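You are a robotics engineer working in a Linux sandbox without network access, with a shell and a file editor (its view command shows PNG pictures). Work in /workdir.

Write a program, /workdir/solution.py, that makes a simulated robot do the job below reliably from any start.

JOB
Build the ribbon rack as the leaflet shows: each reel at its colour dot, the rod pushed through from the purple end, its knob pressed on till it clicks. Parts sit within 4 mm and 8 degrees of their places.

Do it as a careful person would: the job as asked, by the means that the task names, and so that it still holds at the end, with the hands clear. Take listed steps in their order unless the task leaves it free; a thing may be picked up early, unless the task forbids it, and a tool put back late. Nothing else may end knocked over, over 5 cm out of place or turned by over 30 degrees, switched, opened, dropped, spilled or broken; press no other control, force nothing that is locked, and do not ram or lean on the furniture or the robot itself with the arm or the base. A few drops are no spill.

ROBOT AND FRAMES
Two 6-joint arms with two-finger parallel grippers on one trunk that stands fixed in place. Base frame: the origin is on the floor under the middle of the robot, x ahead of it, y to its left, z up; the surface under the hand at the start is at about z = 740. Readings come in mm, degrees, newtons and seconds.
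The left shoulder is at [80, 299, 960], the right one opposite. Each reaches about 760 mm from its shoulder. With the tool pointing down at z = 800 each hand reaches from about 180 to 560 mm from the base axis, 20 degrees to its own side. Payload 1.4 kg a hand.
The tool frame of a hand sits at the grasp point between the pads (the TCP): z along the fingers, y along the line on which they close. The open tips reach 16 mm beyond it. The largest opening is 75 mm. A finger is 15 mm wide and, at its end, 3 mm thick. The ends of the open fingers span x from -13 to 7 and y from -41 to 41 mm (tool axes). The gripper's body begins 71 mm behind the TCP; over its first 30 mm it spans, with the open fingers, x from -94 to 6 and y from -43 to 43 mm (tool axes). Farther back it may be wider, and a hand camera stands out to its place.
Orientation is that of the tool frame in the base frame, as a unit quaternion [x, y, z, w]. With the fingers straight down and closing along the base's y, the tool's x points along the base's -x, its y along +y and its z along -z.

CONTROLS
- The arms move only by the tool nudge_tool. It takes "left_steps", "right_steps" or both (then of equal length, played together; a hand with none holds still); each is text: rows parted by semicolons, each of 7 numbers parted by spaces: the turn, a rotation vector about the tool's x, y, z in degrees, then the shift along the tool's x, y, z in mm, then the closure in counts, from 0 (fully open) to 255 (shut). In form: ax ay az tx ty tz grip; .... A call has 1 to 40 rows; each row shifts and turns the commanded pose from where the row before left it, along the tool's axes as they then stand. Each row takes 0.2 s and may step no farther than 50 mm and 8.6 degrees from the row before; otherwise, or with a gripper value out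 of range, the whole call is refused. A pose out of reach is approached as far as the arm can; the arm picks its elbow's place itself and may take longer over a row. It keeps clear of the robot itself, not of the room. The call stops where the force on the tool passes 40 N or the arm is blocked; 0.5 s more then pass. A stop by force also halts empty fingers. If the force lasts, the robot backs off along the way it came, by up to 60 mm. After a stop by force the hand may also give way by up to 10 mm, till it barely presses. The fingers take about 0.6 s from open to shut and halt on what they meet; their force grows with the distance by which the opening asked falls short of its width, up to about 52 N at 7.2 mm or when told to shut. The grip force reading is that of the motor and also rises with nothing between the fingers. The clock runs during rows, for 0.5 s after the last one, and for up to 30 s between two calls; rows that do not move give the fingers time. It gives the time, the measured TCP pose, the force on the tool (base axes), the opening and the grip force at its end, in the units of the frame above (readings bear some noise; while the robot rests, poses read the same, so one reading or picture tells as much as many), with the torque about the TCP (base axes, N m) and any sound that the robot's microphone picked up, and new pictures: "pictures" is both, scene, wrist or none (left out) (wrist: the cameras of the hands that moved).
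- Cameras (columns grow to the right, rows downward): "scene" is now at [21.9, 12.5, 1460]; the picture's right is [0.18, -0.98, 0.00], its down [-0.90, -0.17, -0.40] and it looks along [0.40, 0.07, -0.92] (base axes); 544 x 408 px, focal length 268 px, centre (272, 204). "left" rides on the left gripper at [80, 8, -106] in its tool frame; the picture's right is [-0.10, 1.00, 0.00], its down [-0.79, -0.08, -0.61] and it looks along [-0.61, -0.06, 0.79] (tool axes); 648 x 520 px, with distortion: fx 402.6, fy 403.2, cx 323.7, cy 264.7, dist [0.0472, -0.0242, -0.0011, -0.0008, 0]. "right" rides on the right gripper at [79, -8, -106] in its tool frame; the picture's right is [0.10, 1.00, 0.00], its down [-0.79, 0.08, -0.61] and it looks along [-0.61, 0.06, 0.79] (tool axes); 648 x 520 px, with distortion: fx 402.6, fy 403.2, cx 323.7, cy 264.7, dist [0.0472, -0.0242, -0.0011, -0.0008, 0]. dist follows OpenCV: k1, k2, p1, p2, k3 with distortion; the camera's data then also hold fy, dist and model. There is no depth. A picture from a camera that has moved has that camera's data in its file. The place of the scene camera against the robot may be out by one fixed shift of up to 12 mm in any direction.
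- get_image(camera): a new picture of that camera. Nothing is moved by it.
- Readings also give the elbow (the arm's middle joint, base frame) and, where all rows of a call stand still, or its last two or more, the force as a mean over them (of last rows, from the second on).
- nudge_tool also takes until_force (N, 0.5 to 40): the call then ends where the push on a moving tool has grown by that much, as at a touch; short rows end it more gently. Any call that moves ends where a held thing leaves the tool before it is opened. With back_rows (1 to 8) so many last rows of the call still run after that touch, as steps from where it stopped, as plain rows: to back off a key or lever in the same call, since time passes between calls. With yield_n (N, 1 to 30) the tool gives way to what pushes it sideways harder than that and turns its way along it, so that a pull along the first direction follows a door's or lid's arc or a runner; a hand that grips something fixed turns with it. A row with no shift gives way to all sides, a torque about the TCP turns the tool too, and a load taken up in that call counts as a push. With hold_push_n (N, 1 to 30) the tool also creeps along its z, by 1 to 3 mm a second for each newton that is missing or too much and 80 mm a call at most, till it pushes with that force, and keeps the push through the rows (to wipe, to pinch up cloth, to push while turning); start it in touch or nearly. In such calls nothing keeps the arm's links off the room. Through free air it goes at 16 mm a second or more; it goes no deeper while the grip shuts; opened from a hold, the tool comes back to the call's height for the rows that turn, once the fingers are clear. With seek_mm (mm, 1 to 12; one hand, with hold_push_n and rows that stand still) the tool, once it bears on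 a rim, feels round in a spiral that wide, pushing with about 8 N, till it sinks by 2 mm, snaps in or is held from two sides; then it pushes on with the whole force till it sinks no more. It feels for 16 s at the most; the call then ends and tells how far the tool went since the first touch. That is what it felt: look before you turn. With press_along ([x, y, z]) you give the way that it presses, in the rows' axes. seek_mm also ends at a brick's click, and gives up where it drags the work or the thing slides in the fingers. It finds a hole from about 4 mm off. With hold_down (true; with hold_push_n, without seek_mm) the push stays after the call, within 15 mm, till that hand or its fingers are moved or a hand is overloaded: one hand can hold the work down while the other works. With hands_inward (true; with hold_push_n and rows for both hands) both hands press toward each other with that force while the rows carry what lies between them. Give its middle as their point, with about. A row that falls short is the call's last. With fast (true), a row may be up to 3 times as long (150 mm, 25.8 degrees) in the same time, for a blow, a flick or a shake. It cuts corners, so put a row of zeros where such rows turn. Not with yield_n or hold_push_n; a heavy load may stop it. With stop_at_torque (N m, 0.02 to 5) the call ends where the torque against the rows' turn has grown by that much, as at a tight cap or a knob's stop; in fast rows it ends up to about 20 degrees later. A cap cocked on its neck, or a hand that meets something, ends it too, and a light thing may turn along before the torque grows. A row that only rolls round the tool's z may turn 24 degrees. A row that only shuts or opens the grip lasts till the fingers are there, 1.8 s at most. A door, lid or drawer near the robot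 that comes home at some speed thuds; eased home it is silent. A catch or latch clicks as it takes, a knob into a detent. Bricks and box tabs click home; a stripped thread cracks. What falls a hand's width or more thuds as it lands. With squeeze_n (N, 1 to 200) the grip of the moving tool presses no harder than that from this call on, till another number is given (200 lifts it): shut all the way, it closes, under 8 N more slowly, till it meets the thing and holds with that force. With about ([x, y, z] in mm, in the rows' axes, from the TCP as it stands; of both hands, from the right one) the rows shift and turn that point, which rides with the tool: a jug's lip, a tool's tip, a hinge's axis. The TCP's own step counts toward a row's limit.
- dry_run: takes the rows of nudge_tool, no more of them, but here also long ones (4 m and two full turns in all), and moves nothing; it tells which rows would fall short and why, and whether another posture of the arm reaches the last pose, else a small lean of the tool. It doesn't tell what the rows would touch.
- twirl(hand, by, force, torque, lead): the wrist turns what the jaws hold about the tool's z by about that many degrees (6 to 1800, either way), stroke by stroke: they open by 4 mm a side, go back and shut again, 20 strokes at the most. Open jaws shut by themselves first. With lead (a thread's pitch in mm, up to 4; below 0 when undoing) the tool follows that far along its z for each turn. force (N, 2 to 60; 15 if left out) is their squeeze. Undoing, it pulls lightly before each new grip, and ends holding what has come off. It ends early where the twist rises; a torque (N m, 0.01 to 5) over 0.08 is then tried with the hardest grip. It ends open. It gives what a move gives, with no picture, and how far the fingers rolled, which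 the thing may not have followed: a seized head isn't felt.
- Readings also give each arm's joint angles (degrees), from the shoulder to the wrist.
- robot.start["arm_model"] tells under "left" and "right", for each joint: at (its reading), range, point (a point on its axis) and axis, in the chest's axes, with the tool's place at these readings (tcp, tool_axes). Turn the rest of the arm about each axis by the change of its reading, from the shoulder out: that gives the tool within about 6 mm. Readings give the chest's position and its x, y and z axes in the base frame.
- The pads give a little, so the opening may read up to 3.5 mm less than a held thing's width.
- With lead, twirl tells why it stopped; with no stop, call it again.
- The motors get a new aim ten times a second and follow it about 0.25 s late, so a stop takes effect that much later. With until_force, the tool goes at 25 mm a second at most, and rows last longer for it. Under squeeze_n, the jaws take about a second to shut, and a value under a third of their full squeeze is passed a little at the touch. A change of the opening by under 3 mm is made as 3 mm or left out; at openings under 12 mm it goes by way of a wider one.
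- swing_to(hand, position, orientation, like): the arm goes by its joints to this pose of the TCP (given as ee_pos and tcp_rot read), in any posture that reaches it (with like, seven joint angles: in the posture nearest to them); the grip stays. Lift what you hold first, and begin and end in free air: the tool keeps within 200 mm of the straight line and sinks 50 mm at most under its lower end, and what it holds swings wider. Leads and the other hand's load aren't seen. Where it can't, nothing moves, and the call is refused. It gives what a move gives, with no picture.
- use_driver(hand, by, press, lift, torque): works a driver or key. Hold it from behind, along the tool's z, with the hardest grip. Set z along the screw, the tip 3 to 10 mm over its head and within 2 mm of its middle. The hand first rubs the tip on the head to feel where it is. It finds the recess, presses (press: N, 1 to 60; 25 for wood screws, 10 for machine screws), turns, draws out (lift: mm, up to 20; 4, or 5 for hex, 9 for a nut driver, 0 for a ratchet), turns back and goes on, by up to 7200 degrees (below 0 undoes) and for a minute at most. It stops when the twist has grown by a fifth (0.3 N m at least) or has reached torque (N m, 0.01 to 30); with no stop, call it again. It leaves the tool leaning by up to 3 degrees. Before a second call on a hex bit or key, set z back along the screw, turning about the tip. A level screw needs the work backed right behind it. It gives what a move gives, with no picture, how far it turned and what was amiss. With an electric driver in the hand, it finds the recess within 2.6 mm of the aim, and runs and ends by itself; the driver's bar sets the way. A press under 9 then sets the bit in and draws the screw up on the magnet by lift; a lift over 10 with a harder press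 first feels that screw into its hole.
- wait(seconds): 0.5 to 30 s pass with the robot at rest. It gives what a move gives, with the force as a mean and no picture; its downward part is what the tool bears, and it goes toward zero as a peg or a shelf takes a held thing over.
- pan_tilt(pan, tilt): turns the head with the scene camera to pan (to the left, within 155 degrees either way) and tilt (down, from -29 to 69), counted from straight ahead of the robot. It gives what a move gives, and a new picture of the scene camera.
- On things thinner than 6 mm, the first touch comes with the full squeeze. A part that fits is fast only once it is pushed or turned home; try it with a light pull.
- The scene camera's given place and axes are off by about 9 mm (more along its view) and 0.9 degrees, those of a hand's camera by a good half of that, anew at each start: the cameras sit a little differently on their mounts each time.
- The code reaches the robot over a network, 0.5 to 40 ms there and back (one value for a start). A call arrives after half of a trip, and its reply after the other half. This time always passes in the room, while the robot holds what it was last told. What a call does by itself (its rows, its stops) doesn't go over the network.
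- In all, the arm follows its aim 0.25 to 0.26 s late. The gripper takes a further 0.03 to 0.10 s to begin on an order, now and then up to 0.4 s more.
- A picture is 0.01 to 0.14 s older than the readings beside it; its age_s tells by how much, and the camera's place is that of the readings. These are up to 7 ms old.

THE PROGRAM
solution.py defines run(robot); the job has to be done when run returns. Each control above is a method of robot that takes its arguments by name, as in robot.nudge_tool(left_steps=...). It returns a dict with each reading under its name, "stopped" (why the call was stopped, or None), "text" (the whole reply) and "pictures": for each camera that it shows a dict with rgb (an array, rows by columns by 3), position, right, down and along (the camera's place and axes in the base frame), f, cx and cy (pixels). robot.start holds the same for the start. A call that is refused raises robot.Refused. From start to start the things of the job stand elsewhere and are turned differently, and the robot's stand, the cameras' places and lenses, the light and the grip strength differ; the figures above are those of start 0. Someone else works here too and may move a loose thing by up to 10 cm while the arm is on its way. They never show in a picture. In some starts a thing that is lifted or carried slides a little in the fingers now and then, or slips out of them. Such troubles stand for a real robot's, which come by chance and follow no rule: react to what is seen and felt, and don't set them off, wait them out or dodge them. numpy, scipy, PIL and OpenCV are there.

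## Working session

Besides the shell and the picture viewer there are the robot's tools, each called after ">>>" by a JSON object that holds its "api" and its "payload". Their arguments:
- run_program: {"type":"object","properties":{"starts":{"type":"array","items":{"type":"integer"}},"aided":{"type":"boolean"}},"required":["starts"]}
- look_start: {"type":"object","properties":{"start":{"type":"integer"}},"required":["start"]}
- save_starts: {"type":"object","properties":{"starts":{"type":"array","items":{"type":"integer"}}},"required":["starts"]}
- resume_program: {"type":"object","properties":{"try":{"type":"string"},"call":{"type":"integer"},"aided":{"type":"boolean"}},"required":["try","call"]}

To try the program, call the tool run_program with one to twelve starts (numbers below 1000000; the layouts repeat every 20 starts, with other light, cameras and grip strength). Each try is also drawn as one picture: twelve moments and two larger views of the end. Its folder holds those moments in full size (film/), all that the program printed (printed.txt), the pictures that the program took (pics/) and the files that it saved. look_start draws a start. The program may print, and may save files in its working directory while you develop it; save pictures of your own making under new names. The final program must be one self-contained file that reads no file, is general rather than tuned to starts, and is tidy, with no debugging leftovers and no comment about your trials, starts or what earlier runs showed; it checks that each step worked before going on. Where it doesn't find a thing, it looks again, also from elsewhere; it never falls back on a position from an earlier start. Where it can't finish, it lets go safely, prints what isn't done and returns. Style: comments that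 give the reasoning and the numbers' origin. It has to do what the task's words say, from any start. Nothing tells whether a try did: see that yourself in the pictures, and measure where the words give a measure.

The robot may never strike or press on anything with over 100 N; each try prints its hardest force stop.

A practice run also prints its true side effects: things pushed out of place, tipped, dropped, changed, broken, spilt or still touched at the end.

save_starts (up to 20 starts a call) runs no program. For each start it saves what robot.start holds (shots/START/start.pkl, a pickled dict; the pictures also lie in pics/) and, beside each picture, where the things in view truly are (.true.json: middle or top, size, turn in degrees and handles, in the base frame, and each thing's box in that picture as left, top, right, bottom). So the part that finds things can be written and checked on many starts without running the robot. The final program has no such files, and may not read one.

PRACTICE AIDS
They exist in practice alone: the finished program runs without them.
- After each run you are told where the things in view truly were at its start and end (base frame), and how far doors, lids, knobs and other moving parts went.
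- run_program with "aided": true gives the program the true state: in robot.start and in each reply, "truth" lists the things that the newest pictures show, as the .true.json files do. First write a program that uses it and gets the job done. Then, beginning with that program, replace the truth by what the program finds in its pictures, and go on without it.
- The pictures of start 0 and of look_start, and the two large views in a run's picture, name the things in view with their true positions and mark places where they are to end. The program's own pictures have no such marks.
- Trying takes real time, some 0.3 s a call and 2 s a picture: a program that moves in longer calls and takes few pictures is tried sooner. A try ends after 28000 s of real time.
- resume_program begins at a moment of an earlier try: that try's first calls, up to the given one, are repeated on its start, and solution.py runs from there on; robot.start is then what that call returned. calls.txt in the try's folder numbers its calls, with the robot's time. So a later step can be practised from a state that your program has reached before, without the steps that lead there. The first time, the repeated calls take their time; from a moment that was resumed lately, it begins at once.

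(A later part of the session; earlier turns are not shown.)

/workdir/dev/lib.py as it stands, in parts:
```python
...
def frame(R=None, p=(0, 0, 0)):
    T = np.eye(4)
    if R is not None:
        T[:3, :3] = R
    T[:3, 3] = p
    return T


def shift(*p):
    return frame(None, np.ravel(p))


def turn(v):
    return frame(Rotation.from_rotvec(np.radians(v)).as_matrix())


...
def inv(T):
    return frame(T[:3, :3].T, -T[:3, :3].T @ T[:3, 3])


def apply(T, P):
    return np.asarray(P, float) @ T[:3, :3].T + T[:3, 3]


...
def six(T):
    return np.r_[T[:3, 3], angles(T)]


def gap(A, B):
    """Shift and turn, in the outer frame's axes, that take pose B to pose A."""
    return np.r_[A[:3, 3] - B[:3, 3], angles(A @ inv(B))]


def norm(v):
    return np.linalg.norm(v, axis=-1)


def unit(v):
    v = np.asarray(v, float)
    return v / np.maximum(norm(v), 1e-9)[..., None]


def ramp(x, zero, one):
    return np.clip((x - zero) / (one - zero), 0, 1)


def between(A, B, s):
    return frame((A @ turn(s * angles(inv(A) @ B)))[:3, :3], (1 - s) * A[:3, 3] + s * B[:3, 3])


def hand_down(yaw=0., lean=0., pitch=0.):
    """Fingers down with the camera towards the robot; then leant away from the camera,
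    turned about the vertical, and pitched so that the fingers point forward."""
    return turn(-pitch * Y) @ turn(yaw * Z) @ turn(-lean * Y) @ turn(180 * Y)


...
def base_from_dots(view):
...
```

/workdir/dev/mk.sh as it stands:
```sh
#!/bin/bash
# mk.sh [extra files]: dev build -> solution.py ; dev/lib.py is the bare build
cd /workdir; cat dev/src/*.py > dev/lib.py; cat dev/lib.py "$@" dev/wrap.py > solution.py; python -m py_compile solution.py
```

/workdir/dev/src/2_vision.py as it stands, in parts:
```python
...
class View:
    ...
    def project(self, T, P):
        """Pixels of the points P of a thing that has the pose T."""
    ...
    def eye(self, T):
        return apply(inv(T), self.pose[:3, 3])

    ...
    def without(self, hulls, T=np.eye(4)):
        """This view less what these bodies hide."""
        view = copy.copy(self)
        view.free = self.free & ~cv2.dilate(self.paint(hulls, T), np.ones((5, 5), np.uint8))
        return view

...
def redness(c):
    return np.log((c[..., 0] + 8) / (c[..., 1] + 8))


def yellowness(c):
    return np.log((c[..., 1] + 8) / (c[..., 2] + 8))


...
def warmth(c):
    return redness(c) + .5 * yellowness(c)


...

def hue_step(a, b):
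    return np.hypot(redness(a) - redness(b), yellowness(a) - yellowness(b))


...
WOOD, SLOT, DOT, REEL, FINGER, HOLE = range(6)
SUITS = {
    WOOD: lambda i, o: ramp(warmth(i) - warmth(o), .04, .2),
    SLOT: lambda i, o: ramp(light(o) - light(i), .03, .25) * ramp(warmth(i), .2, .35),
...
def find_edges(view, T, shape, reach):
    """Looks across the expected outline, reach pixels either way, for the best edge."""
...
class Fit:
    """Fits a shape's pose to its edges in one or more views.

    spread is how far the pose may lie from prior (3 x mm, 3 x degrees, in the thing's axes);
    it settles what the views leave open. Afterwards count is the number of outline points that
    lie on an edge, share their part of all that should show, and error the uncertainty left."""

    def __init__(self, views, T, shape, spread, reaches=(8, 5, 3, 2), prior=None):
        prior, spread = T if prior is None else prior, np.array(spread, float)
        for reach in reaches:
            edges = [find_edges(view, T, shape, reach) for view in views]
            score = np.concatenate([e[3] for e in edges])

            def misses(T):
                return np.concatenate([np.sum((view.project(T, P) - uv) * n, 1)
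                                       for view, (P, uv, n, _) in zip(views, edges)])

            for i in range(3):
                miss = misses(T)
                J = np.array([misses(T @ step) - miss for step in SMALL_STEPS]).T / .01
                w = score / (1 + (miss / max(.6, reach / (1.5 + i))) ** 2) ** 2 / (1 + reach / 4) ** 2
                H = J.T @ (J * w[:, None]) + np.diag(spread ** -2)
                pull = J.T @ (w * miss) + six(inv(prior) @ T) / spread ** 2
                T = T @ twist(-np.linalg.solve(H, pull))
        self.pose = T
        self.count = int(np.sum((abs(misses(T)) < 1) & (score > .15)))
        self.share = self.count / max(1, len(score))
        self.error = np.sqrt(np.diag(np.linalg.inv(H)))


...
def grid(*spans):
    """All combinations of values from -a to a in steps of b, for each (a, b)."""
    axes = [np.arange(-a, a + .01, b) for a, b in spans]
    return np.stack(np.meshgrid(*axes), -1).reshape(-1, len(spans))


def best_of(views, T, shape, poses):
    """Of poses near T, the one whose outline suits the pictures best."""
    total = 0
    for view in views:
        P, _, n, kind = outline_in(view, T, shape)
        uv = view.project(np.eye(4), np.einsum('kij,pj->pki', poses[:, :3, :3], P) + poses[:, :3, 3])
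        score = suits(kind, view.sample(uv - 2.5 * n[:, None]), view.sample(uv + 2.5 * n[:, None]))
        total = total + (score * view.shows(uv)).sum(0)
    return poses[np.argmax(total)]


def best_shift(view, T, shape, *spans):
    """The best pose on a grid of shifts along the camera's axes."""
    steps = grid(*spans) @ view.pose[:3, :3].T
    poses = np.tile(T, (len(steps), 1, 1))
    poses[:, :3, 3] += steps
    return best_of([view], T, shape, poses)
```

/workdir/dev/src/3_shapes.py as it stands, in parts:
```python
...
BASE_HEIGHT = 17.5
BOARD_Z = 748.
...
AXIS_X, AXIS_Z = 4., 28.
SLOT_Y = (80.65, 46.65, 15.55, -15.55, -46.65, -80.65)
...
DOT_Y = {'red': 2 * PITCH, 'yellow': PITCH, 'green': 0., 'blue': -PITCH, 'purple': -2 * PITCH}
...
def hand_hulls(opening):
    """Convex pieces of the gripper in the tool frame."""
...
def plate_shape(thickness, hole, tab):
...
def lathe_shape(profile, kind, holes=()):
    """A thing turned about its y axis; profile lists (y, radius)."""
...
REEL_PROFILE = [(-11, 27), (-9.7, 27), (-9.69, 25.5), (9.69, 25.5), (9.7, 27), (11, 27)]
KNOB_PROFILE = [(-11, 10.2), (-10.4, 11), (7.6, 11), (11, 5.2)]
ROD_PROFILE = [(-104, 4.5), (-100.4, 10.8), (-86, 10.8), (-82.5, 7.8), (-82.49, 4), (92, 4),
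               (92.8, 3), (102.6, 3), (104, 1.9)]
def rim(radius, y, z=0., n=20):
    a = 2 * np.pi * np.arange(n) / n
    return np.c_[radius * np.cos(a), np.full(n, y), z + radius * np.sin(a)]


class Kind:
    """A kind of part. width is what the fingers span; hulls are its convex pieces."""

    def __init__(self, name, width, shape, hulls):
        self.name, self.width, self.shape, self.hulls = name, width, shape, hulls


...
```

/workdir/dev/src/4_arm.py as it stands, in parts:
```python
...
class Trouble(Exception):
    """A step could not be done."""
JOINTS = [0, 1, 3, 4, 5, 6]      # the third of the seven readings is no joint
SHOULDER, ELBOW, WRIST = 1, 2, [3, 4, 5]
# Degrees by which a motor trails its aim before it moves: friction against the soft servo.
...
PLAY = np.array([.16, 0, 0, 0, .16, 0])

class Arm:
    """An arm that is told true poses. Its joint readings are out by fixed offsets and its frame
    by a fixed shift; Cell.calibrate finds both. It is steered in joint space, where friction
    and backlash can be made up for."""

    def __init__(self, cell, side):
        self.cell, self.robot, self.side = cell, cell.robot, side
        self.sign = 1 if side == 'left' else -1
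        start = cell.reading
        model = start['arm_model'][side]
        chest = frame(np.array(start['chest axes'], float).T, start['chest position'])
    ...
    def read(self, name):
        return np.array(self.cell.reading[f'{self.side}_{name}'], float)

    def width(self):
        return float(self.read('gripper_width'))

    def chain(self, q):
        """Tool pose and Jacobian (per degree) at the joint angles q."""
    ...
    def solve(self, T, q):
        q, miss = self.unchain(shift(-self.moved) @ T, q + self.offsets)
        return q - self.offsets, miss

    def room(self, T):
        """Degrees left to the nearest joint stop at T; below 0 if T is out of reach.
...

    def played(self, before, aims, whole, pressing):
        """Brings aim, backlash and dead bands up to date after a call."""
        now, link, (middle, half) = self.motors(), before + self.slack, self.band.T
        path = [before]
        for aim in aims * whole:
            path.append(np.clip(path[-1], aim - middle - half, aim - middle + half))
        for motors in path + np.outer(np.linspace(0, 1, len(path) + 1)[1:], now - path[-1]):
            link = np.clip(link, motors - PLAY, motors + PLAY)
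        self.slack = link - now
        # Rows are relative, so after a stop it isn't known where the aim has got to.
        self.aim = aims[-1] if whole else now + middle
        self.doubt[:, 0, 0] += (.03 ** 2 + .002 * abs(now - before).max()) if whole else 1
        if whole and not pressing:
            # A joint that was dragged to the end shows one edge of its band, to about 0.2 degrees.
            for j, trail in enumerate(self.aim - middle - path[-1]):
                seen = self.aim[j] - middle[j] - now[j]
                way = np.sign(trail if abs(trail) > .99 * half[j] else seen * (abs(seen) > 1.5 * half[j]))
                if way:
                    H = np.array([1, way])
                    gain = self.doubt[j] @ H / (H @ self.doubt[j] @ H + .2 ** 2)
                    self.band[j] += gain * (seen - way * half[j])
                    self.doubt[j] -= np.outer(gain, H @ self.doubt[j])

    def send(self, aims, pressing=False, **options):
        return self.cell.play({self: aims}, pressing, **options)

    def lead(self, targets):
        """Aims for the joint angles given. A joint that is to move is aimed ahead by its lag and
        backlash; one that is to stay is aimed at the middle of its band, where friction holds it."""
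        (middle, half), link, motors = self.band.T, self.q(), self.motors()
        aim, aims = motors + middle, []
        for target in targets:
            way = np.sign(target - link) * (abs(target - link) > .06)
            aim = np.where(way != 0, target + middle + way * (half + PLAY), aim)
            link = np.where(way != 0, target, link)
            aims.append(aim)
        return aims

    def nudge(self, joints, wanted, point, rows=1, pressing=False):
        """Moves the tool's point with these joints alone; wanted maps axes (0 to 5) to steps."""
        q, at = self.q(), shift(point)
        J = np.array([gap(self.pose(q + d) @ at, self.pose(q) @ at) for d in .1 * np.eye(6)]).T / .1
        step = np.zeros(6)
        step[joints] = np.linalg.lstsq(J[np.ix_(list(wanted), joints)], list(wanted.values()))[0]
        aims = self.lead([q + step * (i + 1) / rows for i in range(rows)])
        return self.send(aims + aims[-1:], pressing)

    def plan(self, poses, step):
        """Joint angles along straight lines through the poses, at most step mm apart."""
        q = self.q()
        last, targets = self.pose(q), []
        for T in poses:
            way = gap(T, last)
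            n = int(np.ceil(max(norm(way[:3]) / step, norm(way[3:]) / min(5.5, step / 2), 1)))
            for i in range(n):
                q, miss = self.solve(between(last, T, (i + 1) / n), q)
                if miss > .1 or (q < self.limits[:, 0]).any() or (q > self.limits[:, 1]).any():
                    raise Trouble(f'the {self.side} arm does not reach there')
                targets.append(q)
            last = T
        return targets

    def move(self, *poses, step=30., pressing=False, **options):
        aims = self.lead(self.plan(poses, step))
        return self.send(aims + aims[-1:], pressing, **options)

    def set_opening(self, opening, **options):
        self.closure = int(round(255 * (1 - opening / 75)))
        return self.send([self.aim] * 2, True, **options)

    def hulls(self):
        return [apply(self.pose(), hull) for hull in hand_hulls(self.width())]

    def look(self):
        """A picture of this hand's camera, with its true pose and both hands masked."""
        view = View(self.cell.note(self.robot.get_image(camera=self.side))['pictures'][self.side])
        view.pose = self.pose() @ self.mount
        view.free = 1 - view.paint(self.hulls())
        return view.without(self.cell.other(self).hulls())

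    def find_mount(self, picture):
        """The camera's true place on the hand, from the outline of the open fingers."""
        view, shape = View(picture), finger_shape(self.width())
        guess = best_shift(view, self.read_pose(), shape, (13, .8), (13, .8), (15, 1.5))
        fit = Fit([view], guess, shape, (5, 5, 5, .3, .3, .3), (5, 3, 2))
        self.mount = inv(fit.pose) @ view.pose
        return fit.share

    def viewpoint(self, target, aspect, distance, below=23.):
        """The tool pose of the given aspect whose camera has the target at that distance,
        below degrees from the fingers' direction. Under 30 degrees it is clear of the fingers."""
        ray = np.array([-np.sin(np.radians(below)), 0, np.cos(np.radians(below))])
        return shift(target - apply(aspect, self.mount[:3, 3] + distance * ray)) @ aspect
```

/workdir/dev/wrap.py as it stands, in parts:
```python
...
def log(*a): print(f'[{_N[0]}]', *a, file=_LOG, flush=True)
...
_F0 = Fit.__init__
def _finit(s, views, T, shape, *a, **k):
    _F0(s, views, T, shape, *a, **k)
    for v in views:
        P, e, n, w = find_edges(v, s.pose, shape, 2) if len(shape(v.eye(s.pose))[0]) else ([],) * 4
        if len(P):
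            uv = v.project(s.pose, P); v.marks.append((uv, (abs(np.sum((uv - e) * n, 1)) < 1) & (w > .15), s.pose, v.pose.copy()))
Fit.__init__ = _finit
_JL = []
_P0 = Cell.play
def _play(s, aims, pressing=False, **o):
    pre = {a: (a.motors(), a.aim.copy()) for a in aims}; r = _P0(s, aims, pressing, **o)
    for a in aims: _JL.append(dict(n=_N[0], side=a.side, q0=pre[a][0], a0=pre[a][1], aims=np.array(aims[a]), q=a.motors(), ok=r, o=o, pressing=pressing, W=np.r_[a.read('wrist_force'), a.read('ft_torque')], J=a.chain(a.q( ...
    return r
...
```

```bash
cd /workdir
python - <<'E'
p='dev/src/2_vision.py'; s=open(p).read()
s=s.replace("    WOOD: lambda i, o: ramp(warmth(i) - warmth(o), .04, .2),",
"""    WOOD: lambda i, o: np.maximum(ramp(warmth(i) - warmth(o), .04, .2),
                                  ramp(hue_step(i, o), .4, .6) * woodiness(i)),""")
s=s.replace('''def hue_step(a, b):''','''def woodiness(c):
    r, y = redness(c), yellowness(c)
    return ramp(r, .03, .12) * ramp(r, .9, .75) * ramp(y, .05, .15) * ramp(y, .95, .8)


def hue_step(a, b):''')
s=s.replace('''    def __init__(self, views, T, shape, spread, reaches=(8, 5, 3, 2), prior=None):''','''    def __init__(self, sights, T, spread, reaches=(8, 5, 3, 2), prior=None):''')
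s=s.replace("edges = [find_edges(view, T, shape, reach) for view in views]","edges = [find_edges(view, T, shape, reach) for view, shape in sights]")
s=s.replace("for view, (P, uv, n, _) in zip(views, edges)])","for (view, _), (P, uv, n, _) in zip(sights, edges)])")
s=s.replace('"""Fits a shape\'s pose to its edges in one or more views.','"""Fits a thing\'s pose to its edges; sights are pairs of a view and a shape.')
s=s.replace('''def best_of(views, T, shape, poses):''','''def best_of(sights, T, poses):''').replace("    for view in views:\n        P, _, n, kind = outline_in","    for view, shape in sights:\n        P, _, n, kind = outline_in").replace("best_of([view], T, shape, poses)","best_of([(view, shape)], T, poses)")
open(p,'w').write(s)

p='dev/src/3_shapes.py'; s=open(p).read()
a=s.index('class Kind:')
s=s[:a]+'''def placed(shape, T):
    """The shape, set at T."""
    def moved(eye):
        P, along, outward, kind = shape(apply(inv(T), eye))
        return apply(T, P), along @ T[:3, :3].T, outward @ T[:3, :3].T, kind
    return moved


class Kind:
    """A kind of part. In its own frame y is the rod's direction and z is up. width is what the
    fingers span; hulls are its convex pieces; seen is its shape when it stands in a slot."""

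    def __init__(self, name, width, shape, hulls, seen=None):
        self.name, self.width, self.shape, self.hulls = name, width, shape, hulls
        self.seen, self.round = seen or shape, seen is None


TAB = 14.


def plate_kind(name, thickness, hole):
    faces = -thickness / 2, thickness / 2
    body = np.vstack([np.r_[rim(12.5, y, 27.5), [[23, y, 0], [-23, y, 0]]] for y in faces])
    tab = np.array([[x, y, z] for x in (-15, 15) for y in faces for z in (0, -TAB)])
    return Kind(name, thickness, plate_shape(thickness, hole, TAB - .8), [body, tab],
                plate_shape(thickness, hole, 0))


def lathe_hull(profile):
    return np.vstack([rim(r, y) for y, r in profile])


END_PLATE, DIVIDER = plate_kind('end plate', 12, 4.6), plate_kind('divider', 6, 5.6)
REELS = {colour: Kind(f'{colour} reel', 22, lathe_shape(REEL_PROFILE, REEL, [(-11, 8), (11, 8)]),
                      [lathe_hull(REEL_PROFILE[::5])]) for colour in DOT_Y}
ROD = Kind('rod', 21.6, lathe_shape(ROD_PROFILE, WOOD),
           [lathe_hull(ROD_PROFILE[:4]), lathe_hull(ROD_PROFILE[4:])])
KNOB = Kind('knob', 22, lathe_shape(KNOB_PROFILE, WOOD, [(-11, 3.9)]), [lathe_hull(KNOB_PROFILE)])


'''
open(p,'w').write(s)

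p='dev/src/4_arm.py'; s=open(p).read()
s=s.replace("SHOULDER, ELBOW, WRIST = 1, 2, [3, 4, 5]","SHOULDER, ELBOW = 1, 2")
s=s.replace('''

class Arm:''','''# A joint that moves at all sticks and slips, and ends about this many degrees off its aim.
SCATTER = np.array([.13, .25, .22, .2, .18, .15])
JOINT_SETS = np.array([[n >> j & 1 for j in range(6)] for n in range(1, 64)], bool)
# N m per degree between aim and motor, from the force readings in touch.
STIFFNESS = np.array([1.4, 1.4, 1.4, .175, .175, .175])


class Arm:''')
a=s.index('    def nudge('); b=s.index('    def plan(')
s=s[:a]+'''    def jacobian(self, point):
        T, J = self.chain(self.q() + self.offsets)
        return np.vstack([J[:3] + np.radians(np.cross(J[3:].T, T[:3, :3] @ point)).T, J[3:]])

    def steer(self, T, point, way, within=(.5, 2., .9), rows=1, pressing=False):
        """One small step of the tool's point towards where T has it, by the set of joints that
        is likely to end nearest. within is what may be left: across way, along it, and in degrees.
        True if the point is there already."""
        across, along, degrees = within
        W = np.eye(6) / degrees
        W[:3, :3] = (np.eye(3) - np.outer(way, way)) / across + np.outer(way, way) / along
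        A, miss = W @ self.jacobian(point), W @ gap(T @ shift(point), self.pose() @ shift(point))
        if max(norm(miss[:3]), norm(miss[3:])) < 1.2:
            return True
        steps = [np.linalg.solve((A * on).T @ (A * on) + .05 * np.eye(6), (A * on).T @ miss)
                 for on in JOINT_SETS]
        step = min(steps, key=lambda d: norm(A @ d - miss) ** 2 + np.sum((A * SCATTER * (d != 0)) ** 2))
        self.turn_joints(step, max(rows, int(abs(step).max() / 2) + 1), pressing)
        return False

    def turn_joints(self, step, rows, pressing=False):
        q = self.q()
        aims = self.lead([q + step * (i + 1) / rows for i in range(rows)])
        self.send(aims + aims[-1:], pressing)

    def settle(self, T, point=(0, 0, 0), way=Z, within=(.5, 2., .9), tries=5):
        return any(self.steer(T, np.array(point), way, within) for _ in range(tries))

    def relax(self):
        """Stops pressing, without moving."""
        rest = self.lead([self.q()])[0]
        rows = int(abs(rest - self.aim).max() / 1.5) + 1
        self.send([self.aim + (rest - self.aim) * (i + 1) / rows for i in range(rows)], True)

'''+s[b:]
s=s.replace('''    def move(self, *poses, step=30., pressing=False, **options):
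        aims = self.lead(self.plan(poses, step))
        return self.send(aims + aims[-1:], pressing, **options)
''','''    def move(self, *poses, step=30., pressing=False):
        aims = self.lead(self.plan(poses, step))
        self.send(aims + aims[-1:], pressing)
''')
s=s.replace('''    def set_opening(self, opening, **options):
        self.closure = int(round(255 * (1 - opening / 75)))
        return self.send([self.aim] * 2, True, **options)
''','''    def set_opening(self, opening):
        self.closure = int(round(255 * (1 - opening / 75)))
        self.send([self.aim] * 2, True)

    def holds(self):
        """The pads give, so the opening reads up to 3.5 mm under the width held."""
        return self.part is not None and self.closure == 255 and -3.6 < self.width() - self.part.kind.width < 2
''')
s=s.replace('''    def send(self, aims, pressing=False, **options):
        return self.cell.play({self: aims}, pressing, **options)
''','''    def send(self, aims, pressing=False):
        self.cell.play({self: aims}, pressing)
''')
s=s.replace('''    def hulls(self):
        return [apply(self.pose(), hull) for hull in hand_hulls(self.width())]
''','''    def hulls(self):
        return [apply(self.pose(), hull) for hull in hand_hulls(self.width())]

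    def load(self):
        """The hulls of what the hand holds, in the tool frame."""
        return [apply(self.grip, hull) for hull in self.part.kind.hulls] if self.part else []

    def lowest(self, T):
        return apply(T, np.vstack(hand_hulls(self.width()) + self.load()))[:, 2].min()
''')
s=s.replace("fit = Fit([view], guess, shape, (5, 5, 5, .3, .3, .3), (5, 3, 2))","fit = Fit([(view, shape)], guess, (5, 5, 5, .3, .3, .3), (5, 3, 2))")
s=s.replace('''        for motors in path + np.outer''','''        play = self.backlash()
        for motors in path + np.outer''').replace("link = np.clip(link, motors - PLAY, motors + PLAY)","link = np.clip(link, motors - play, motors + play)").replace("way * (half + PLAY)","way * (half + self.backlash())")
s=s.replace('''    def played(self''','''    def backlash(self):
        """The wrist's play closes when the hand leans aside, as its weight then takes it up."""
        return PLAY * [1, 1, 1, 1, abs(self.read('joint angles')[5] - 90) < 12, 1]

    def played(self''')
open(p,'w').write(s)

p='dev/wrap.py'; s=open(p).read()
a=s.index('def _finit'); b=s.index('Fit.__init__ = _finit')
s=s[:a]+'''def _finit(s, sights, T, *a, **k):
    _F0(s, sights, T, *a, **k)
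    for v, shape in sights:
        P, e, n, w = find_edges(v, s.pose, shape, 2)
        if len(P):
            uv = v.project(s.pose, P); v.marks.append((uv, (abs(np.sum((uv - e) * n, 1)) < 1) & (w > .15), s.pose, v.pose.copy()))
'''+s[b:]
s=s.replace('''; r = _P0(s, aims, pressing, **o)
    for a in aims:''','''; r = False
    try: _P0(s, aims, pressing, **o); r = True
    finally:
      for a in aims:''').replace("    return r\nCell.play","Cell.play")
open(p,'w').write(s)
E
cat > dev/src/6_cell.py <<'E'
# ---------------------------------------------------------------- the work cell

class Part:
    def __init__(self, kind, pose):
        self.kind, self.pose = kind, pose

    def hulls(self):
        return [apply(self.pose, hull) for hull in self.kind.hulls]


class Cell:
    """Both arms, and what is known of the things before them."""

    def __init__(self, robot):
        self.robot, self.reading = robot, dict(robot.start)
        self.arms = self.left, self.right = Arm(self, 'left'), Arm(self, 'right')
        self.base = None     # the rack's base, where it was last seen
        self.built = []      # parts on the rack, with their poses in the base's frame
        self.loose = []      # parts that were seen lying about

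    def note(self, reply):
        self.reading.update(reply)
        return reply

    def other(self, arm):
        return self.left if arm is self.right else self.right

    def play(self, aims, pressing=False):
        """Plays the joint aims of one or both arms."""
        for i in range(0, max(map(len, aims.values())), 40):
            some = {arm: path[i:i + 40] for arm, path in aims.items()}
            before = {arm: arm.motors() for arm in some}
            steps = {f'{arm.side}_steps': arm.rows(path) for arm, path in some.items()}
            reply = self.note(self.robot.nudge_tool(**steps, pictures='none'))
            whole = not reply['stopped'] and 'out of reach' not in reply['text']
            for arm, path in some.items():
                arm.played(before[arm], path, whole, pressing)
            if not whole:
                raise Trouble(reply['stopped'] or 'a move fell short')

    # -- getting about

    def clear_height(self):
        """16 mm over all that stands on the board: the arms may sag by 10 mm on their way."""
        reels = any(part.kind.round for part in self.built)
        return BOARD_Z + 16 + (BASE_HEIGHT + 54 if reels else 58)

    def raised(self, arm, T):
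        return shift(0, 0, max(0, self.clear_height() - arm.lowest(T))) @ T

    def travel(self, arm, T):
        """Up, across and down to T."""
        start = arm.pose()
        up, over = self.raised(arm, start), self.raised(arm, T)
        if up[2, 3] > start[2, 3] + 3:
            arm.move(up, step=15)
        arm.move(*[self.raised(arm, between(up, over, s)) for s in (.25, .5, .75, 1)])
        if over[2, 3] > T[2, 3] + 3:
            arm.move(T, step=12)

    def park(self, arm):
        """Beside its own shoulder, where the other arm has the whole board to itself."""
        T = shift(270, 400 * arm.sign, 940) @ hand_down()
        if norm(gap(T, arm.pose())) > 30:
            self.travel(arm, T)

    def least_pitch(self, arm, poses, most, room=5):
        """The least forward pitch at which the arm reaches all of poses(pitch), or None."""
        for pitch in range(0, most + 1, 5):
            if all(arm.room(T) > room for T in poses(pitch)):
                return pitch
        return None

    def view_from(self, arm, target, yaw, lean, distance, below=23.):
        """Looks at the target from the side given by yaw; None if the arm can't get there."""
        def pose(pitch):
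            return self.raised(arm, arm.viewpoint(target, hand_down(yaw, lean, pitch), distance, below))
        pitch = self.least_pitch(arm, lambda pitch: [pose(pitch)], 30, 8)
        if pitch is None:
            return None
        self.travel(arm, pose(pitch))
        return arm.look()

    # -- the base as the common reference

    def calibrate(self, arm):
        sights = []
        for yaw, lean, y, distance in ((10, 15, 0, 330), (-15, 25, 30, 250), (45, 5, -30, 300),
                                       (85, 20, 0, 280), (30, 30, 20, 240), (0, 5, -40, 230)):
            view = self.view_from(arm, apply(self.base, [0, arm.sign * -y, 0]), -arm.sign * yaw, lean, distance)
            guess = base_from_dots(view) if view else None
            if guess is None:
                continue
            fit = Fit([(view, base_shape)], guess, (20, 20, 20, 5, 5, 5), (20, 12, 6, 3, 2))
            if fit.share < .6 or fit.count < 150:
                continue
            sights.append((arm.q(), self.base @ inv(fit.pose) @ arm.pose()))

            def misses(x):
                out = [gap(shift(x[6:]) @ arm.chain(q + x[:6])[0], T) / [.8, .8, .8, .2, .2, .2]
                       for q, T in sights]
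                return np.r_[np.ravel(out), x[:6] / 2.5, x[6:] / 15]
            x = least_squares(misses, np.zeros(9)).x
            arm.offsets, arm.moved = x[:6], x[6:]
        return len(sights), abs(misses(x)[:-9]).max()

    def base_in(self, view):
        """The base's pose as this view has it, or None. Seen from beyond an end, the rack hides
        most of its base, and the end plate there helps out."""
        view = view.without([apply(arm.pose(), hull) for arm in self.arms for hull in arm.load()])
        hidden = [hull for part in self.built for hull in part.hulls()]
        near = [(view, placed(END_PLATE.seen, part.pose)) for part in self.built
                if part.kind is END_PLATE and view.eye(self.base)[1] / part.pose[1, 3] > 1.8]

        def fit(prior):
            T = prior
            for reaches in (10, 5), (3, 2):
                last = Fit([(view.without(hidden, T), base_shape)] + near, T, (5, 5, 3, .6, .6, 1.5), reaches, prior)
                T = last.pose
            return last

        best = fit(self.base)
        if best.share < .75:
            guess = base_from_dots(view)
            if guess is not None:
                best = max(best, fit(guess), key=lambda f: f.count)
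        log('   base', six(inv(self.base) @ best.pose), best.count, round(best.share, 2), best.error)
        return best.pose if best.share > .55 and best.count > 30 else None

    def see_base(self, arm):
        """Takes the base from this hand's camera, so that what is left of the arm's error drops out."""
        view = arm.look()
        base = self.base_in(view)
        if base is None:
            raise Trouble('the base is not where it was')
        self.base = base
        return view


E
cat > dev/src/7_job.py <<'E'
# ---------------------------------------------------------------- the job

PLATE_PITCH = 35     # beyond this the camera would meet the row of plates in front
LEAN = 35            # for rod and knob: the fingers' sloping edge then stands clear of the end plates
ROD_HOME = -4.2      # the rod's middle along the rack when its head is at the end plate
STUB_TIP = 104


def slot_pose(slot):
    return shift(AXIS_X, SLOT_Y[slot], 0)


class Job(Cell):

    # -- taking hold

    def refine(self, arm, part):
        """Looks at a part from near by and corrects its place."""
        view, shape = arm.look(), part.kind.seen
        guess = best_shift(view, part.pose, shape, (8, .8), (8, .8), (0, 1))
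        fit = Fit([(view, shape)], guess, (5, 5, 1, .5, .01 if part.kind.round else .5, 3), (6, 3, 2), part.pose)
        log('  refine', part.kind.name, six(inv(part.pose) @ fit.pose), fit.count, round(fit.share, 2), fit.error)
        if fit.share < .5 or fit.count < 20:
            raise Trouble(f'the {part.kind.name} is not where it was')
        part.pose = fit.pose

    def take(self, arm, part, grasp, spare, aside):
        """Grasp is the tool's pose in the part's frame; the fingers open by spare on either side."""
        kind = part.kind
        arm.set_opening(kind.width + 2 * spare)
        self.travel(arm, part.pose @ shift(aside) @ grasp)
        self.refine(arm, part)
        T = part.pose @ grasp
        arm.move(shift(0, 0, 24) @ T, step=15)
        arm.settle(shift(0, 0, 24) @ T, within=(1.5, 3, 1.5), tries=2)
        arm.move(T, step=8)
        arm.settle(T, within=(1, 1, 1), tries=4)
        arm.set_opening(0)
        # Shut, the fingers have the part midway between them and square to them.
        G = inv(arm.pose()) @ part.pose
        off = six(grasp @ G)
        log('  took', kind.name, arm.width(), off)
        slide = np.cross(grasp[:3, 1], np.cross(off[:3], grasp[:3, 1]))
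        arm.part, arm.grip = part, inv(grasp) @ shift(slide) @ turn(grasp[:3, 1] * (off[3:] @ grasp[:3, 1]))
        if not arm.holds():
            raise Trouble(f'the fingers did not get the {kind.name}')
        arm.move(shift(0, 0, 20) @ arm.pose(), step=5)

    def check_grip(self, arm, views, pivot):
        """Finds the part in the fingers. It can only have slid along them or turned between them."""
        kind, T = arm.part.kind, arm.pose() @ arm.grip
        sights = [(view, kind.shape) for view in views]
        closing = abs(arm.grip[1, :3]).argmax()
        free = [axis for axis in range(3) if axis != closing]
        spin = 0 if kind.round and closing == 1 else 1
        E = np.eye(3)
        poses = np.array([T @ shift(pivot + a * E[free[0]] + b * E[free[1]]) @ turn(c * E[closing]) @ shift(-pivot)
                          for a, b, c in grid((7, 1), (7, 1), (9 * spin, 3) if kind is not ROD else (4, .25))])
        spread = np.full(6, .2)
        spread[free], spread[3 + closing] = 5, 5 if spin else .01
        at = shift(pivot)
        fit = Fit([(view, placed(shape, inv(at))) for view, shape in sights], best_of(sights, T, poses) @ at,
                  spread, (4, 3, 2), T @ at)
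        log('  grip', kind.name, six(inv(T @ at) @ fit.pose), fit.count, round(fit.share, 2), fit.error)
        if fit.share < .4:
            raise Trouble(f'the {kind.name} is not to be made out in the fingers')
        arm.grip = inv(arm.pose()) @ fit.pose @ inv(at)

    def let_go(self, arm, spare):
        arm.relax()
        kind, arm.part = arm.part.kind, None
        arm.set_opening(kind.width + 2 * spare)

    def on_rack(self, arm, goal):
        """The held part's pose against its goal on the rack."""
        return six(inv(self.base @ goal) @ arm.pose() @ arm.grip)

    # -- plates and reels

    def lower_in(self, arm, goal, entry, tip, tries):
        """Lowers the held part to its goal on the rack; entry mm above it, it may catch on a rim.
        Friction holds a tip where it lands, and the wrist is too soft to drag it along. So the
        part is tapped down by the shoulder alone, which leaves the other joints where they were
        set, and is lifted and aimed anew until it sinks in."""
        point = apply(arm.grip, tip)

        def tool(*p):
            return self.base @ shift(p) @ goal @ inv(arm.grip)

        self.travel(arm, tool(0, 0, entry + 12))
        for dx, dy in tries:
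            self.see_base(arm)
            sink = arm.jacobian(point)[:3, SHOULDER]
            way = sink / sink[2]
            arm.settle(shift(3.5 * way) @ tool(dx, dy, entry), point, unit(way))
            before = self.on_rack(arm, goal)
            arm.turn_joints(np.eye(6)[SHOULDER] * (entry - 9 - before[2]) / sink[2], 3, True)
            height = self.on_rack(arm, goal)[2] - entry
            log('  tap', before - [0, 0, entry, 0, 0, 0], '->', self.on_rack(arm, goal)[:2], round(height, 1), arm.read('wrist_force'))
            if height < -2.5:
                for extra in (6, 14):
                    x, y = self.on_rack(arm, goal)[:2]
                    arm.move(tool(x / 2, y / 2, -extra), step=4, pressing=True)
                    self.see_base(arm)
                    log('  home', self.on_rack(arm, goal), arm.read('wrist_force'))
                    if self.on_rack(arm, goal)[2] < 3:
                        return
                arm.move(shift(0, 0, entry + 4 - self.on_rack(arm, goal)[2]) @ arm.pose(), step=4)
            else:
                arm.turn_joints(np.eye(6)[SHOULDER] * 3.5 / sink[2], 2)
        raise Trouble(f'the {arm.part.kind.name} does not go in')

    def plate_pitch(self, arm, source, slot):
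        def poses(pitch):
            grasp = shift(0, 0, 32) @ hand_down(pitch=pitch)
            return [shift(0, 0, up) @ T @ grasp for T in (source, self.base @ slot_pose(slot)) for up in (0, 72)]
        return self.least_pitch(arm, poses, PLATE_PITCH)

    def carry_plate(self, arm, part, slot, pitch):
        other = self.other(arm)
        self.park(other)
        self.take(arm, part, shift(0, 0, 32) @ hand_down(pitch=pitch), 12, (0, 25, 45))
        self.built = [p for p in self.built if p is not part]
        # Edge-on, the hand's own camera can't tell how far forward the plate sits; the other one can.
        spot = self.base @ shift(-30, 128 * arm.sign, 72)
        self.travel(arm, spot @ inv(arm.grip))
        side = self.view_from(other, spot[:3, 3], -85 * other.sign, 22, 380, 33)
        own = self.see_base(arm)
        side.pose = self.base @ inv(self.base_in(side)) @ side.pose
        self.check_grip(arm, [own, side], AXIS_Z * Z)
        self.park(other)
        self.lower_in(arm, slot_pose(slot), TAB, -TAB * Z,
                      [(0, 0), (0, 0), (1, 0), (-1, 0), (0, .7), (0, -.7), (2, 0), (-2, 0), (0, 0), (0, 0)])
        self.let_go(arm, 6)
        part.pose = slot_pose(slot)
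        self.built.append(part)
        arm.move(shift(0, 0, 30) @ arm.pose(), step=10)

    def fit_plate(self, kind, slot):
        part = self.find(kind)
        pitch = self.plate_pitch(self.right, part.pose, slot)
        log('PLATE', slot, pitch)
        if pitch is not None:
            return self.carry_plate(self.right, part, slot, pitch)
        stage = 5 if kind is END_PLATE else 4
        self.carry_plate(self.right, part, stage, self.plate_pitch(self.right, part.pose, stage))
        self.built.remove(part)
        part.pose = self.base @ part.pose
        self.carry_plate(self.left, part, slot, self.plate_pitch(self.left, part.pose, slot))

    def fit_reel(self, colour):
        arm, part = self.left, self.find(REELS[colour])
        grasp, goal = shift(0, 0, 29) @ hand_down(), shift(AXIS_X, DOT_Y[colour], 27)

        def pitched(T):
            return T @ turn(-Y * self.least_pitch(
                arm, lambda pitch: [shift(0, 0, up) @ T @ turn(-pitch * Y) @ grasp for up in (0, 85)], 45))

        log('REEL', colour)
        self.park(self.right)
        part.pose = pitched(part.pose)
        self.take(arm, part, grasp, 8, (0, -20, 45))
        goal = inv(self.base) @ pitched(self.base @ goal)
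        self.travel(arm, self.raised(arm, self.base @ goal @ grasp))
        self.check_grip(arm, [self.see_base(arm)], np.zeros(3))
        self.lower_in(arm, goal, 40.5, np.zeros(3), [(0, 0), (0, 0), (0, 1), (0, -1), (0, 0)])
        self.let_go(arm, 3)
        part.pose = goal
        self.built.append(part)
        arm.move(shift(0, 0, 25) @ arm.pose(), step=8)

    # -- rod and knob

    def take_round(self, arm, part, y, aside):
        """Takes rod or knob across its axis, with the camera behind it and the fingers clear of the board."""
        aspect = hand_down(-90 * arm.sign, LEAN)
        pitch = self.least_pitch(arm, lambda pitch: [shift(0, 0, up) @ part.pose @ turn(-pitch * Y) @ shift(0, y, 8) @ aspect
                                                     for up in (0, 60)], 45, 2)
        part.pose = part.pose @ turn(-pitch * Y)
        lowest = apply(part.pose @ shift(0, y, 0) @ aspect, np.vstack(hand_hulls(part.kind.width + 8)))[:, 2].min()
        up = np.clip((BOARD_Z + 3 - lowest) / np.cos(np.radians(pitch)), 6, 11)
        log('  pitch', pitch, 'up', up)
        self.take(arm, part, shift(0, y, up) @ aspect, 5, aside)

    def axis_goal(self, arm, y, travel):
        """The pose on the rack's axis at y, rolled so that the arm reaches it and travel mm before."""
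        def goal(pitch):
            return shift(AXIS_X, y, AXIS_Z) @ turn(-pitch * Y)
        return goal(self.least_pitch(arm, lambda pitch: [
            self.base @ shift(0, arm.sign * back, 0) @ goal(pitch) @ inv(arm.grip) for back in (0, travel)], 45, 10))

    def thread_rod(self):
        arm, other, part = self.right, self.left, self.find(ROD)
        log('ROD')
        self.park(other)
        self.take_round(arm, part, -98.5, (0, -10, 35))
        goal = self.axis_goal(arm, ROD_HOME, 215)
        entry = SLOT_Y[5] - 6 - STUB_TIP - ROD_HOME

        def tool(y, x=0, z=0):
            return self.base @ shift(x, y, z) @ goal @ inv(arm.grip)

        def depth():
            return self.on_rack(arm, goal)[1]

        self.travel(arm, tool(entry - 30))
        self.check_grip(arm, [arm.look()], -93 * Y)
        point = apply(arm.grip, STUB_TIP * Y)
        watched = self.base_in(self.view_from(other, apply(self.base, [0, -20, 20]), -75, 15, 400, 33))

        def follow():
            nonlocal watched
            now = self.base_in(other.look())
            moved, watched = now @ inv(watched), now
            log('  rod', self.on_rack(arm, goal), 'base moved', six(inv(self.base) @ moved @ self.base), arm.read('wrist_force'))
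            self.base = moved @ self.base

        for dx, dz in [(0, 0), (0, 0), (0, 1.5), (0, -1.5), (1.5, 0), (-1.5, 0)]:
            for _ in range(2):
                self.see_base(arm)
                arm.settle(tool(entry - 5, dx, dz), point, self.base[:3, 1], (.6, 2, .7))
            log('  aimed', six(inv(self.base @ shift(0, entry, 0) @ goal @ shift(0, STUB_TIP, 0)) @ arm.pose() @ arm.grip @ shift(0, STUB_TIP, 0)))
            arm.steer(tool(entry + 7, dx, dz), point, self.base[:3, 1], (.6, 2, 1.5), 3, True)
            follow()
            if depth() > entry + 3.5:
                break
            arm.move(tool(entry - 8), step=5)
        else:
            raise Trouble('the rod does not go in')
        for _ in range(14):
            arm.move(tool(min(depth() + 30, 1)), step=6, pressing=True)
            follow()
            if depth() > -2:
                break
        else:
            raise Trouble('the rod does not go through')
        arm.relax()
        self.rod_goal = goal

    def press_knob(self):
        arm, back, part = self.left, self.right, self.find(KNOB)
        log('KNOB')
        self.take_round(arm, part, 4.5, (0, 10, 35))
        home = ROD_HOME + 92 + 11
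        goal = self.axis_goal(arm, home, 45)
        rod_y = self.on_rack(back, self.rod_goal)[1]
        rod_at = back.pose()[:3, 3]

        def tool(y, x=0, z=0):
            return self.base @ shift(x, y, z) @ goal @ inv(arm.grip)

        def left_to_go():
            return self.on_rack(arm, goal)[1] - rod_y - (back.pose()[:3, 3] - rod_at) @ self.base[:3, 1]

        self.travel(arm, tool(40))
        self.check_grip(arm, [arm.look()], np.zeros(3))
        point = apply(arm.grip, -11 * Y)
        for dx, dz in [(0, 0), (0, 0), (0, 1.5), (0, -1.5), (1.5, 0), (-1.5, 0)]:
            for _ in range(2):
                self.see_base(arm)
                arm.settle(tool(rod_y + 12 + 4, dx, dz), point, self.base[:3, 1], (.5, 2, .9))
            log('  aimed', self.on_rack(arm, goal), left_to_go())
            arm.steer(tool(rod_y + 2, dx, dz), point, self.base[:3, 1], (.5, 2, 1.5), 3, True)
            log('  touched', self.on_rack(arm, goal), left_to_go(), arm.read('wrist_force'), back.read('wrist_force'))
            if left_to_go() < 10:
                break
            arm.move(tool(rod_y + 12 + 6), step=5)
        way = self.base[:3, 1]
        rest = {a: a.q() for a in self.arms}
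        extra = {a: np.zeros(6) for a in self.arms}
        for force in range(2, 34, 2):
            aims = {}
            for a in self.arms:
                J = a.jacobian(np.zeros(3))
                miss = rest[a] - a.q()
                if a is arm:
                    along = np.linalg.solve(J, np.r_[way, 0, 0, 0])
                    miss -= along * (left_to_go_0 - left_to_go() if force > 2 else 0)
                extra[a] += .5 * miss
                lead = np.degrees(J[:3].T @ way) / 1000 * -a.sign * force / STIFFNESS
                aim = rest[a] + a.band[:, 0] + lead + extra[a]
                aims[a] = [a.aim + (aim - a.aim) * s for s in (1 / 3, 2 / 3, 1, 1)]
            if force == 2:
                left_to_go_0 = left_to_go()
            self.play(aims, True)
            log('  press', force, round(left_to_go(), 1), [(a.read('wrist_force'), gap(a.pose(), a.pose(rest[a]))) for a in self.arms])
            if 'click' in self.reading['text']:
                break
        arm.look(); back.look()
        n = int(max(abs(a.aim - a.q()).max() for a in self.arms) / 1.5) + 1
        self.play({a: [a.aim + (a.q() + a.band[:, 0] - a.aim) * (i + 1) / n for i in range(n)] for a in self.arms}, True)
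        log('  eased', left_to_go())
        for a in self.arms:
            self.let_go(a, 6)
            a.move(shift(0, 10 * a.sign, 30) @ a.pose(), step=8)

    def build(self):
        for slot in (0, 5, 1, 2, 3, 4):
            self.fit_plate(END_PLATE if slot in (0, 5) else DIVIDER, slot)
        for colour in DOT_Y:
            self.fit_reel(colour)
        self.thread_rod()
        self.press_knob()
        for arm in self.arms:
            self.park(arm)


E
cat > dev/exp4.py <<'E'
def run(robot):
    job=Job(robot); L,R=job.arms
    b=[t['centre'] for t in robot.start['truth'] if t['name']=='rack base'][0]; job.base=shift(b[0],b[1],765.5)
    for arm in job.arms: log('mount',arm.find_mount(robot.start['pictures'][arm.side]),six(arm.mount))
    for arm in job.arms:
        job.park(job.other(arm)); log('cal',job.calibrate(arm),arm.offsets,arm.moved)
    for arm,ts in ((R,((-30,-250),(110,-60))),(L,((-20,230),(110,120)))):
        job.park(job.other(arm))
        for x,y in ts: job.view_from(arm,np.array([b[0]+x,b[1]+y,760]),0,0,300,18)
    lay={END_PLATE:[(-81,-255,764),(19,-305,764)],DIVIDER:[(-81,-205,764),(-81,-305,764),(19,-205,764),(19,-255,764)],ROD:[(134,-28,766)],KNOB:[(134,158,759)],
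         REELS['purple']:[(-71,180,776)],REELS['red']:[(-71,230,776)],REELS['green']:[(-71,280,776)],REELS['yellow']:[(34,230,776)],REELS['blue']:[(34,280,776)]}
    job.find=lambda k: Part(k,shift(np.array(lay[k].pop(0))+[b[0],b[1],0]))
    job.build()
    job.view_from(L,job.base[:3,3],0,25,260)
E
dev/mk.sh dev/exp4.py
```

```text
(no output)
```

>>> {"api": "run_program", "payload": {"starts": [0,1,11], "aided": true}}

```text
start 0: the program ran to its end; ended at 494 s after 382 calls; force stops 0; side effects: ribbon rod is still touched; picture: runs/013_start0/film.png
truly, at the start (base frame, mm): rack divider middle [228.0, -170.0, 777.0], turned -90.0 degrees; end plate middle [228.0, -220.0, 777.0], turned -90.0 degrees; rack divider middle [228.0, -270.0, 777.0], turned -90.0 degrees; rack divider middle [328.0, -170.0, 777.0], turned -90.0 degrees; rack divider middle [328.0, -220.0, 777.0], turned -90.0 degrees; end plate middle [328.0, -270.0, 777.0], turned -90.0 degrees; ribbon reel middle [238.0, 265.0, 776.0], turned 179.0 degrees; ribbon reel middle [343.0, 265.0, 776.0], turned 178.0 degrees; ribbon reel middle [238.0, 315.0, 776.0], turned 179.0 degrees; ribbon reel middle [343.0, 315.0, 776.0], turned 178.0 degrees; ribbon reel middle [238.0, 215.0, 776.0], turned 178.0 degrees; rack rod middle [443.0, 7.0, 766.0], turned 0.0 degrees; end knob middle [443.0, 193.0, 759.0], turned -93.0 degrees; rack base middle [309.0, 35.0, 761.0], turned -90.0 degrees; ribbon project board middle [323.0, 20.0, 753.0], turned -90.0 degrees; leaflet middle [614.0, 42.0, 873.0], turned -92.0 degrees
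truly, at the end (base frame, mm): rack divider middle [313.0, 82.0, 780.0], turned -90.0 degrees; end plate middle [313.0, 116.0, 780.0], turned -90.0 degrees; rack divider middle [313.0, 50.0, 780.0], turned -90.0 degrees; rack divider middle [313.0, 20.0, 780.0], turned -90.0 degrees; rack divider middle [313.0, -11.0, 780.0], turned -90.0 degrees; end plate middle [313.0, -46.0, 780.0], turned -89.0 degrees; ribbon reel middle [313.0, 99.0, 794.0], turned 180.0 degrees; ribbon reel middle [313.0, 67.0, 794.0], turned 180.0 degrees; ribbon reel middle [313.0, 36.0, 794.0], turned 180.0 degrees; ribbon reel middle [313.0, 5.0, 794.0], turned 180.0 degrees; ribbon reel middle [313.0, -27.0, 794.0], turned 180.0 degrees; rack rod middle [321.0, -180.0, 796.0], turned 3.0 degrees; end knob middle [443.0, 193.0, 759.0], turned -97.0 degrees; ribbon project board middle [323.0, 20.0, 753.0], turned -90.0 degrees; rack base middle [309.0, 35.0, 761.0], turned -90.0 degrees; leaflet middle [614.0, 42.0, 873.0], turned -92.0 degrees
nt call last):
  File "solution.py", line 1250, in run
    try: _run(_Robot(robot))
         ~~~~^^^^^^^^^^^^^^^
  File "solution.py", line 1208, in run
    job.build()
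    ~~~~~~~~~^^
  File "solution.py", line 1190, in build
    self.thread_rod()
    ~~~~~~~~~~~~~~~^^
  File "solution.py", line 1095, in thread_rod
    self.check_grip(arm, [arm.look()], -93 * Y)
    ~~~~~~~~~~~~~~~^^^^^^^^^^^^^^^^^^^^^^^^^^^^
  File "solution.py", line 954, in check_grip
    raise Trouble(f'the {kind.name} is not to be made out in the fingers')
<run_path>.Trouble: the rod is not to be made out in the fingers

start 1: the program ran to its end; ended at 362 s after 275 calls; force stops 0; side effects: ribbon divider2 is still touched; picture: runs/013_start1/film.png
truly, at the start (base frame, mm): rack divider middle [328.0, -120.0, 777.0], turned -90.0 degrees; end plate middle [328.0, -170.0, 777.0], turned -90.0 degrees; rack divider middle [328.0, -220.0, 777.0], turned -90.0 degrees; rack divider middle [428.0, -170.0, 777.0], turned -90.0 degrees; end plate middle [428.0, -220.0, 777.0], turned -90.0 degrees; ribbon reel middle [338.0, 315.0, 776.0], turned 179.0 degrees; ribbon reel middle [443.0, 315.0, 776.0], turned 178.0 degrees; ribbon reel middle [338.0, 365.0, 776.0], turned 179.0 degrees; ribbon reel middle [443.0, 365.0, 776.0], turned 178.0 degrees; ribbon reel middle [338.0, 265.0, 776.0], turned 178.0 degrees; rack rod middle [543.0, 57.0, 766.0], turned 0.0 degrees; end knob middle [543.0, 243.0, 759.0], turned -93.0 degrees; rack base middle [409.0, 85.0, 761.0], turned -90.0 degrees; ribbon project board middle [423.0, 70.0, 753.0], turned -90.0 degrees
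truly, at the end (base frame, mm): rack divider middle [413.0, 131.0, 780.0], turned -90.0 degrees; end plate middle [413.0, 165.0, 780.0], turned -90.0 degrees; rack divider middle [413.0, 100.0, 780.0], turned -90.0 degrees; rack divider middle [416.0, 71.0, 794.0], turned -90.0 degrees; rack divider middle [428.0, -170.0, 777.0], turned -90.0 degrees; end plate middle [412.0, 4.0, 780.0], turned -90.0 degrees; ribbon reel middle [338.0, 315.0, 776.0], turned 180.0 degrees; ribbon reel middle [443.0, 315.0, 776.0], turned 180.0 degrees; ribbon reel middle [338.0, 365.0, 776.0], turned 180.0 degrees; ribbon reel middle [443.0, 365.0, 776.0], turned 180.0 degrees; ribbon reel middle [338.0, 265.0, 776.0], turned 180.0 degrees; rack rod middle [543.0, 57.0, 766.0], turned 0.0 degrees; end knob middle [543.0, 243.0, 759.0], turned -101.0 degrees; rack base middle [409.0, 85.0, 761.0], turned -90.0 degrees; ribbon project board middle [423.0, 70.0, 753.0], turned -90.0 degrees; leaflet middle [742.0, 126.0, 873.0], turned -81.0 degrees
 part, slot, pitch)
           ~~~~~~~~~~~~~~~~^^^^^^^^^^^^^^^^^^^^^^^^^^^^^^^
  File "solution.py", line 1020, in carry_plate
    self.lower_in(arm, slot_pose(slot), TAB, -TAB * Z,
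    ~~~~~~~~~~~~~^^^^^^^^^^^^^^^^^^^^^^^^^^^^^^^^^^^^^
                  [(0, 0), (0, 0), (1, 0), (-1, 0), (0, .7), (0, -.7), (2, 0), (-2, 0), (0, 0), (0, 0)])
                  ^^^^^^^^^^^^^^^^^^^^^^^^^^^^^^^^^^^^^^^^^^^^^^^^^^^^^^^^^^^^^^^^^^^^^^^^^^^^^^^^^^^^^^
  File "solution.py", line 999, in lower_in
    raise Trouble(f'the {arm.part.kind.name} does not go in')
<run_path>.Trouble: the divider does not go in

start 11: the program ran to its end; ended at 297 s after 227 calls; force stops 0; side effects: ribbon divider0 is still touched; ribbon divider0 does not stay where it was left; picture: runs/013_start11/film.png
truly, at the start (base frame, mm): rack divider middle [428.0, -170.0, 777.0], turned -90.0 degrees; end plate middle [428.0, -220.0, 777.0], turned -90.0 degrees; rack divider middle [428.0, -270.0, 777.0], turned -90.0 degrees; rack divider middle [528.0, -170.0, 777.0], turned -90.0 degrees; end plate middle [528.0, -270.0, 777.0], turned -90.0 degrees; ribbon reel middle [438.0, 265.0, 776.0], turned 179.0 degrees; ribbon reel middle [543.0, 265.0, 776.0], turned 178.0 degrees; ribbon reel middle [438.0, 315.0, 776.0], turned 179.0 degrees; ribbon reel middle [543.0, 315.0, 776.0], turned 178.0 degrees; ribbon reel middle [438.0, 215.0, 776.0], turned 178.0 degrees; rack rod middle [643.0, 7.0, 766.0], turned 0.0 degrees; end knob middle [643.0, 193.0, 759.0], turned -93.0 degrees; rack base middle [509.0, 35.0, 761.0], turned -90.0 degrees; ribbon project board middle [523.0, 20.0, 753.0], turned -90.0 degrees
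truly, at the end (base frame, mm): rack divider middle [519.0, 84.0, 801.0], turned -89.0 degrees; end plate middle [514.0, 115.0, 780.0], turned -91.0 degrees; rack divider middle [428.0, -270.0, 777.0], turned -90.0 degrees; rack divider middle [528.0, -170.0, 777.0], turned -90.0 degrees; rack divider middle [528.0, -220.0, 777.0], turned -90.0 degrees; end plate middle [512.0, -45.0, 780.0], turned -90.0 degrees; ribbon reel middle [438.0, 265.0, 776.0], turned 180.0 degrees; ribbon reel middle [543.0, 265.0, 776.0], turned 180.0 degrees; ribbon reel middle [438.0, 315.0, 776.0], turned 180.0 degrees; ribbon reel middle [543.0, 315.0, 776.0], turned 180.0 degrees; ribbon reel middle [438.0, 215.0, 776.0], turned 180.0 degrees; rack rod middle [643.0, 7.0, 766.0], turned 0.0 degrees; end knob middle [643.0, 193.0, 759.0], turned -128.0 degrees; rack base middle [509.0, 35.0, 761.0], turned -90.0 degrees; ribbon project board middle [523.0, 20.0, 753.0], turned -90.0 degrees; leaflet middle [853.0, 134.0, 873.0], turned -94.0 degrees
 part, slot, pitch)
           ~~~~~~~~~~~~~~~~^^^^^^^^^^^^^^^^^^^^^^^^^^^^^^^
  File "solution.py", line 1020, in carry_plate
    self.lower_in(arm, slot_pose(slot), TAB, -TAB * Z,
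    ~~~~~~~~~~~~~^^^^^^^^^^^^^^^^^^^^^^^^^^^^^^^^^^^^^
                  [(0, 0), (0, 0), (1, 0), (-1, 0), (0, .7), (0, -.7), (2, 0), (-2, 0), (0, 0), (0, 0)])
                  ^^^^^^^^^^^^^^^^^^^^^^^^^^^^^^^^^^^^^^^^^^^^^^^^^^^^^^^^^^^^^^^^^^^^^^^^^^^^^^^^^^^^^^
  File "solution.py", line 999, in lower_in
    raise Trouble(f'the {arm.part.kind.name} does not go in')
<run_path>.Trouble: the divider does not go in
```

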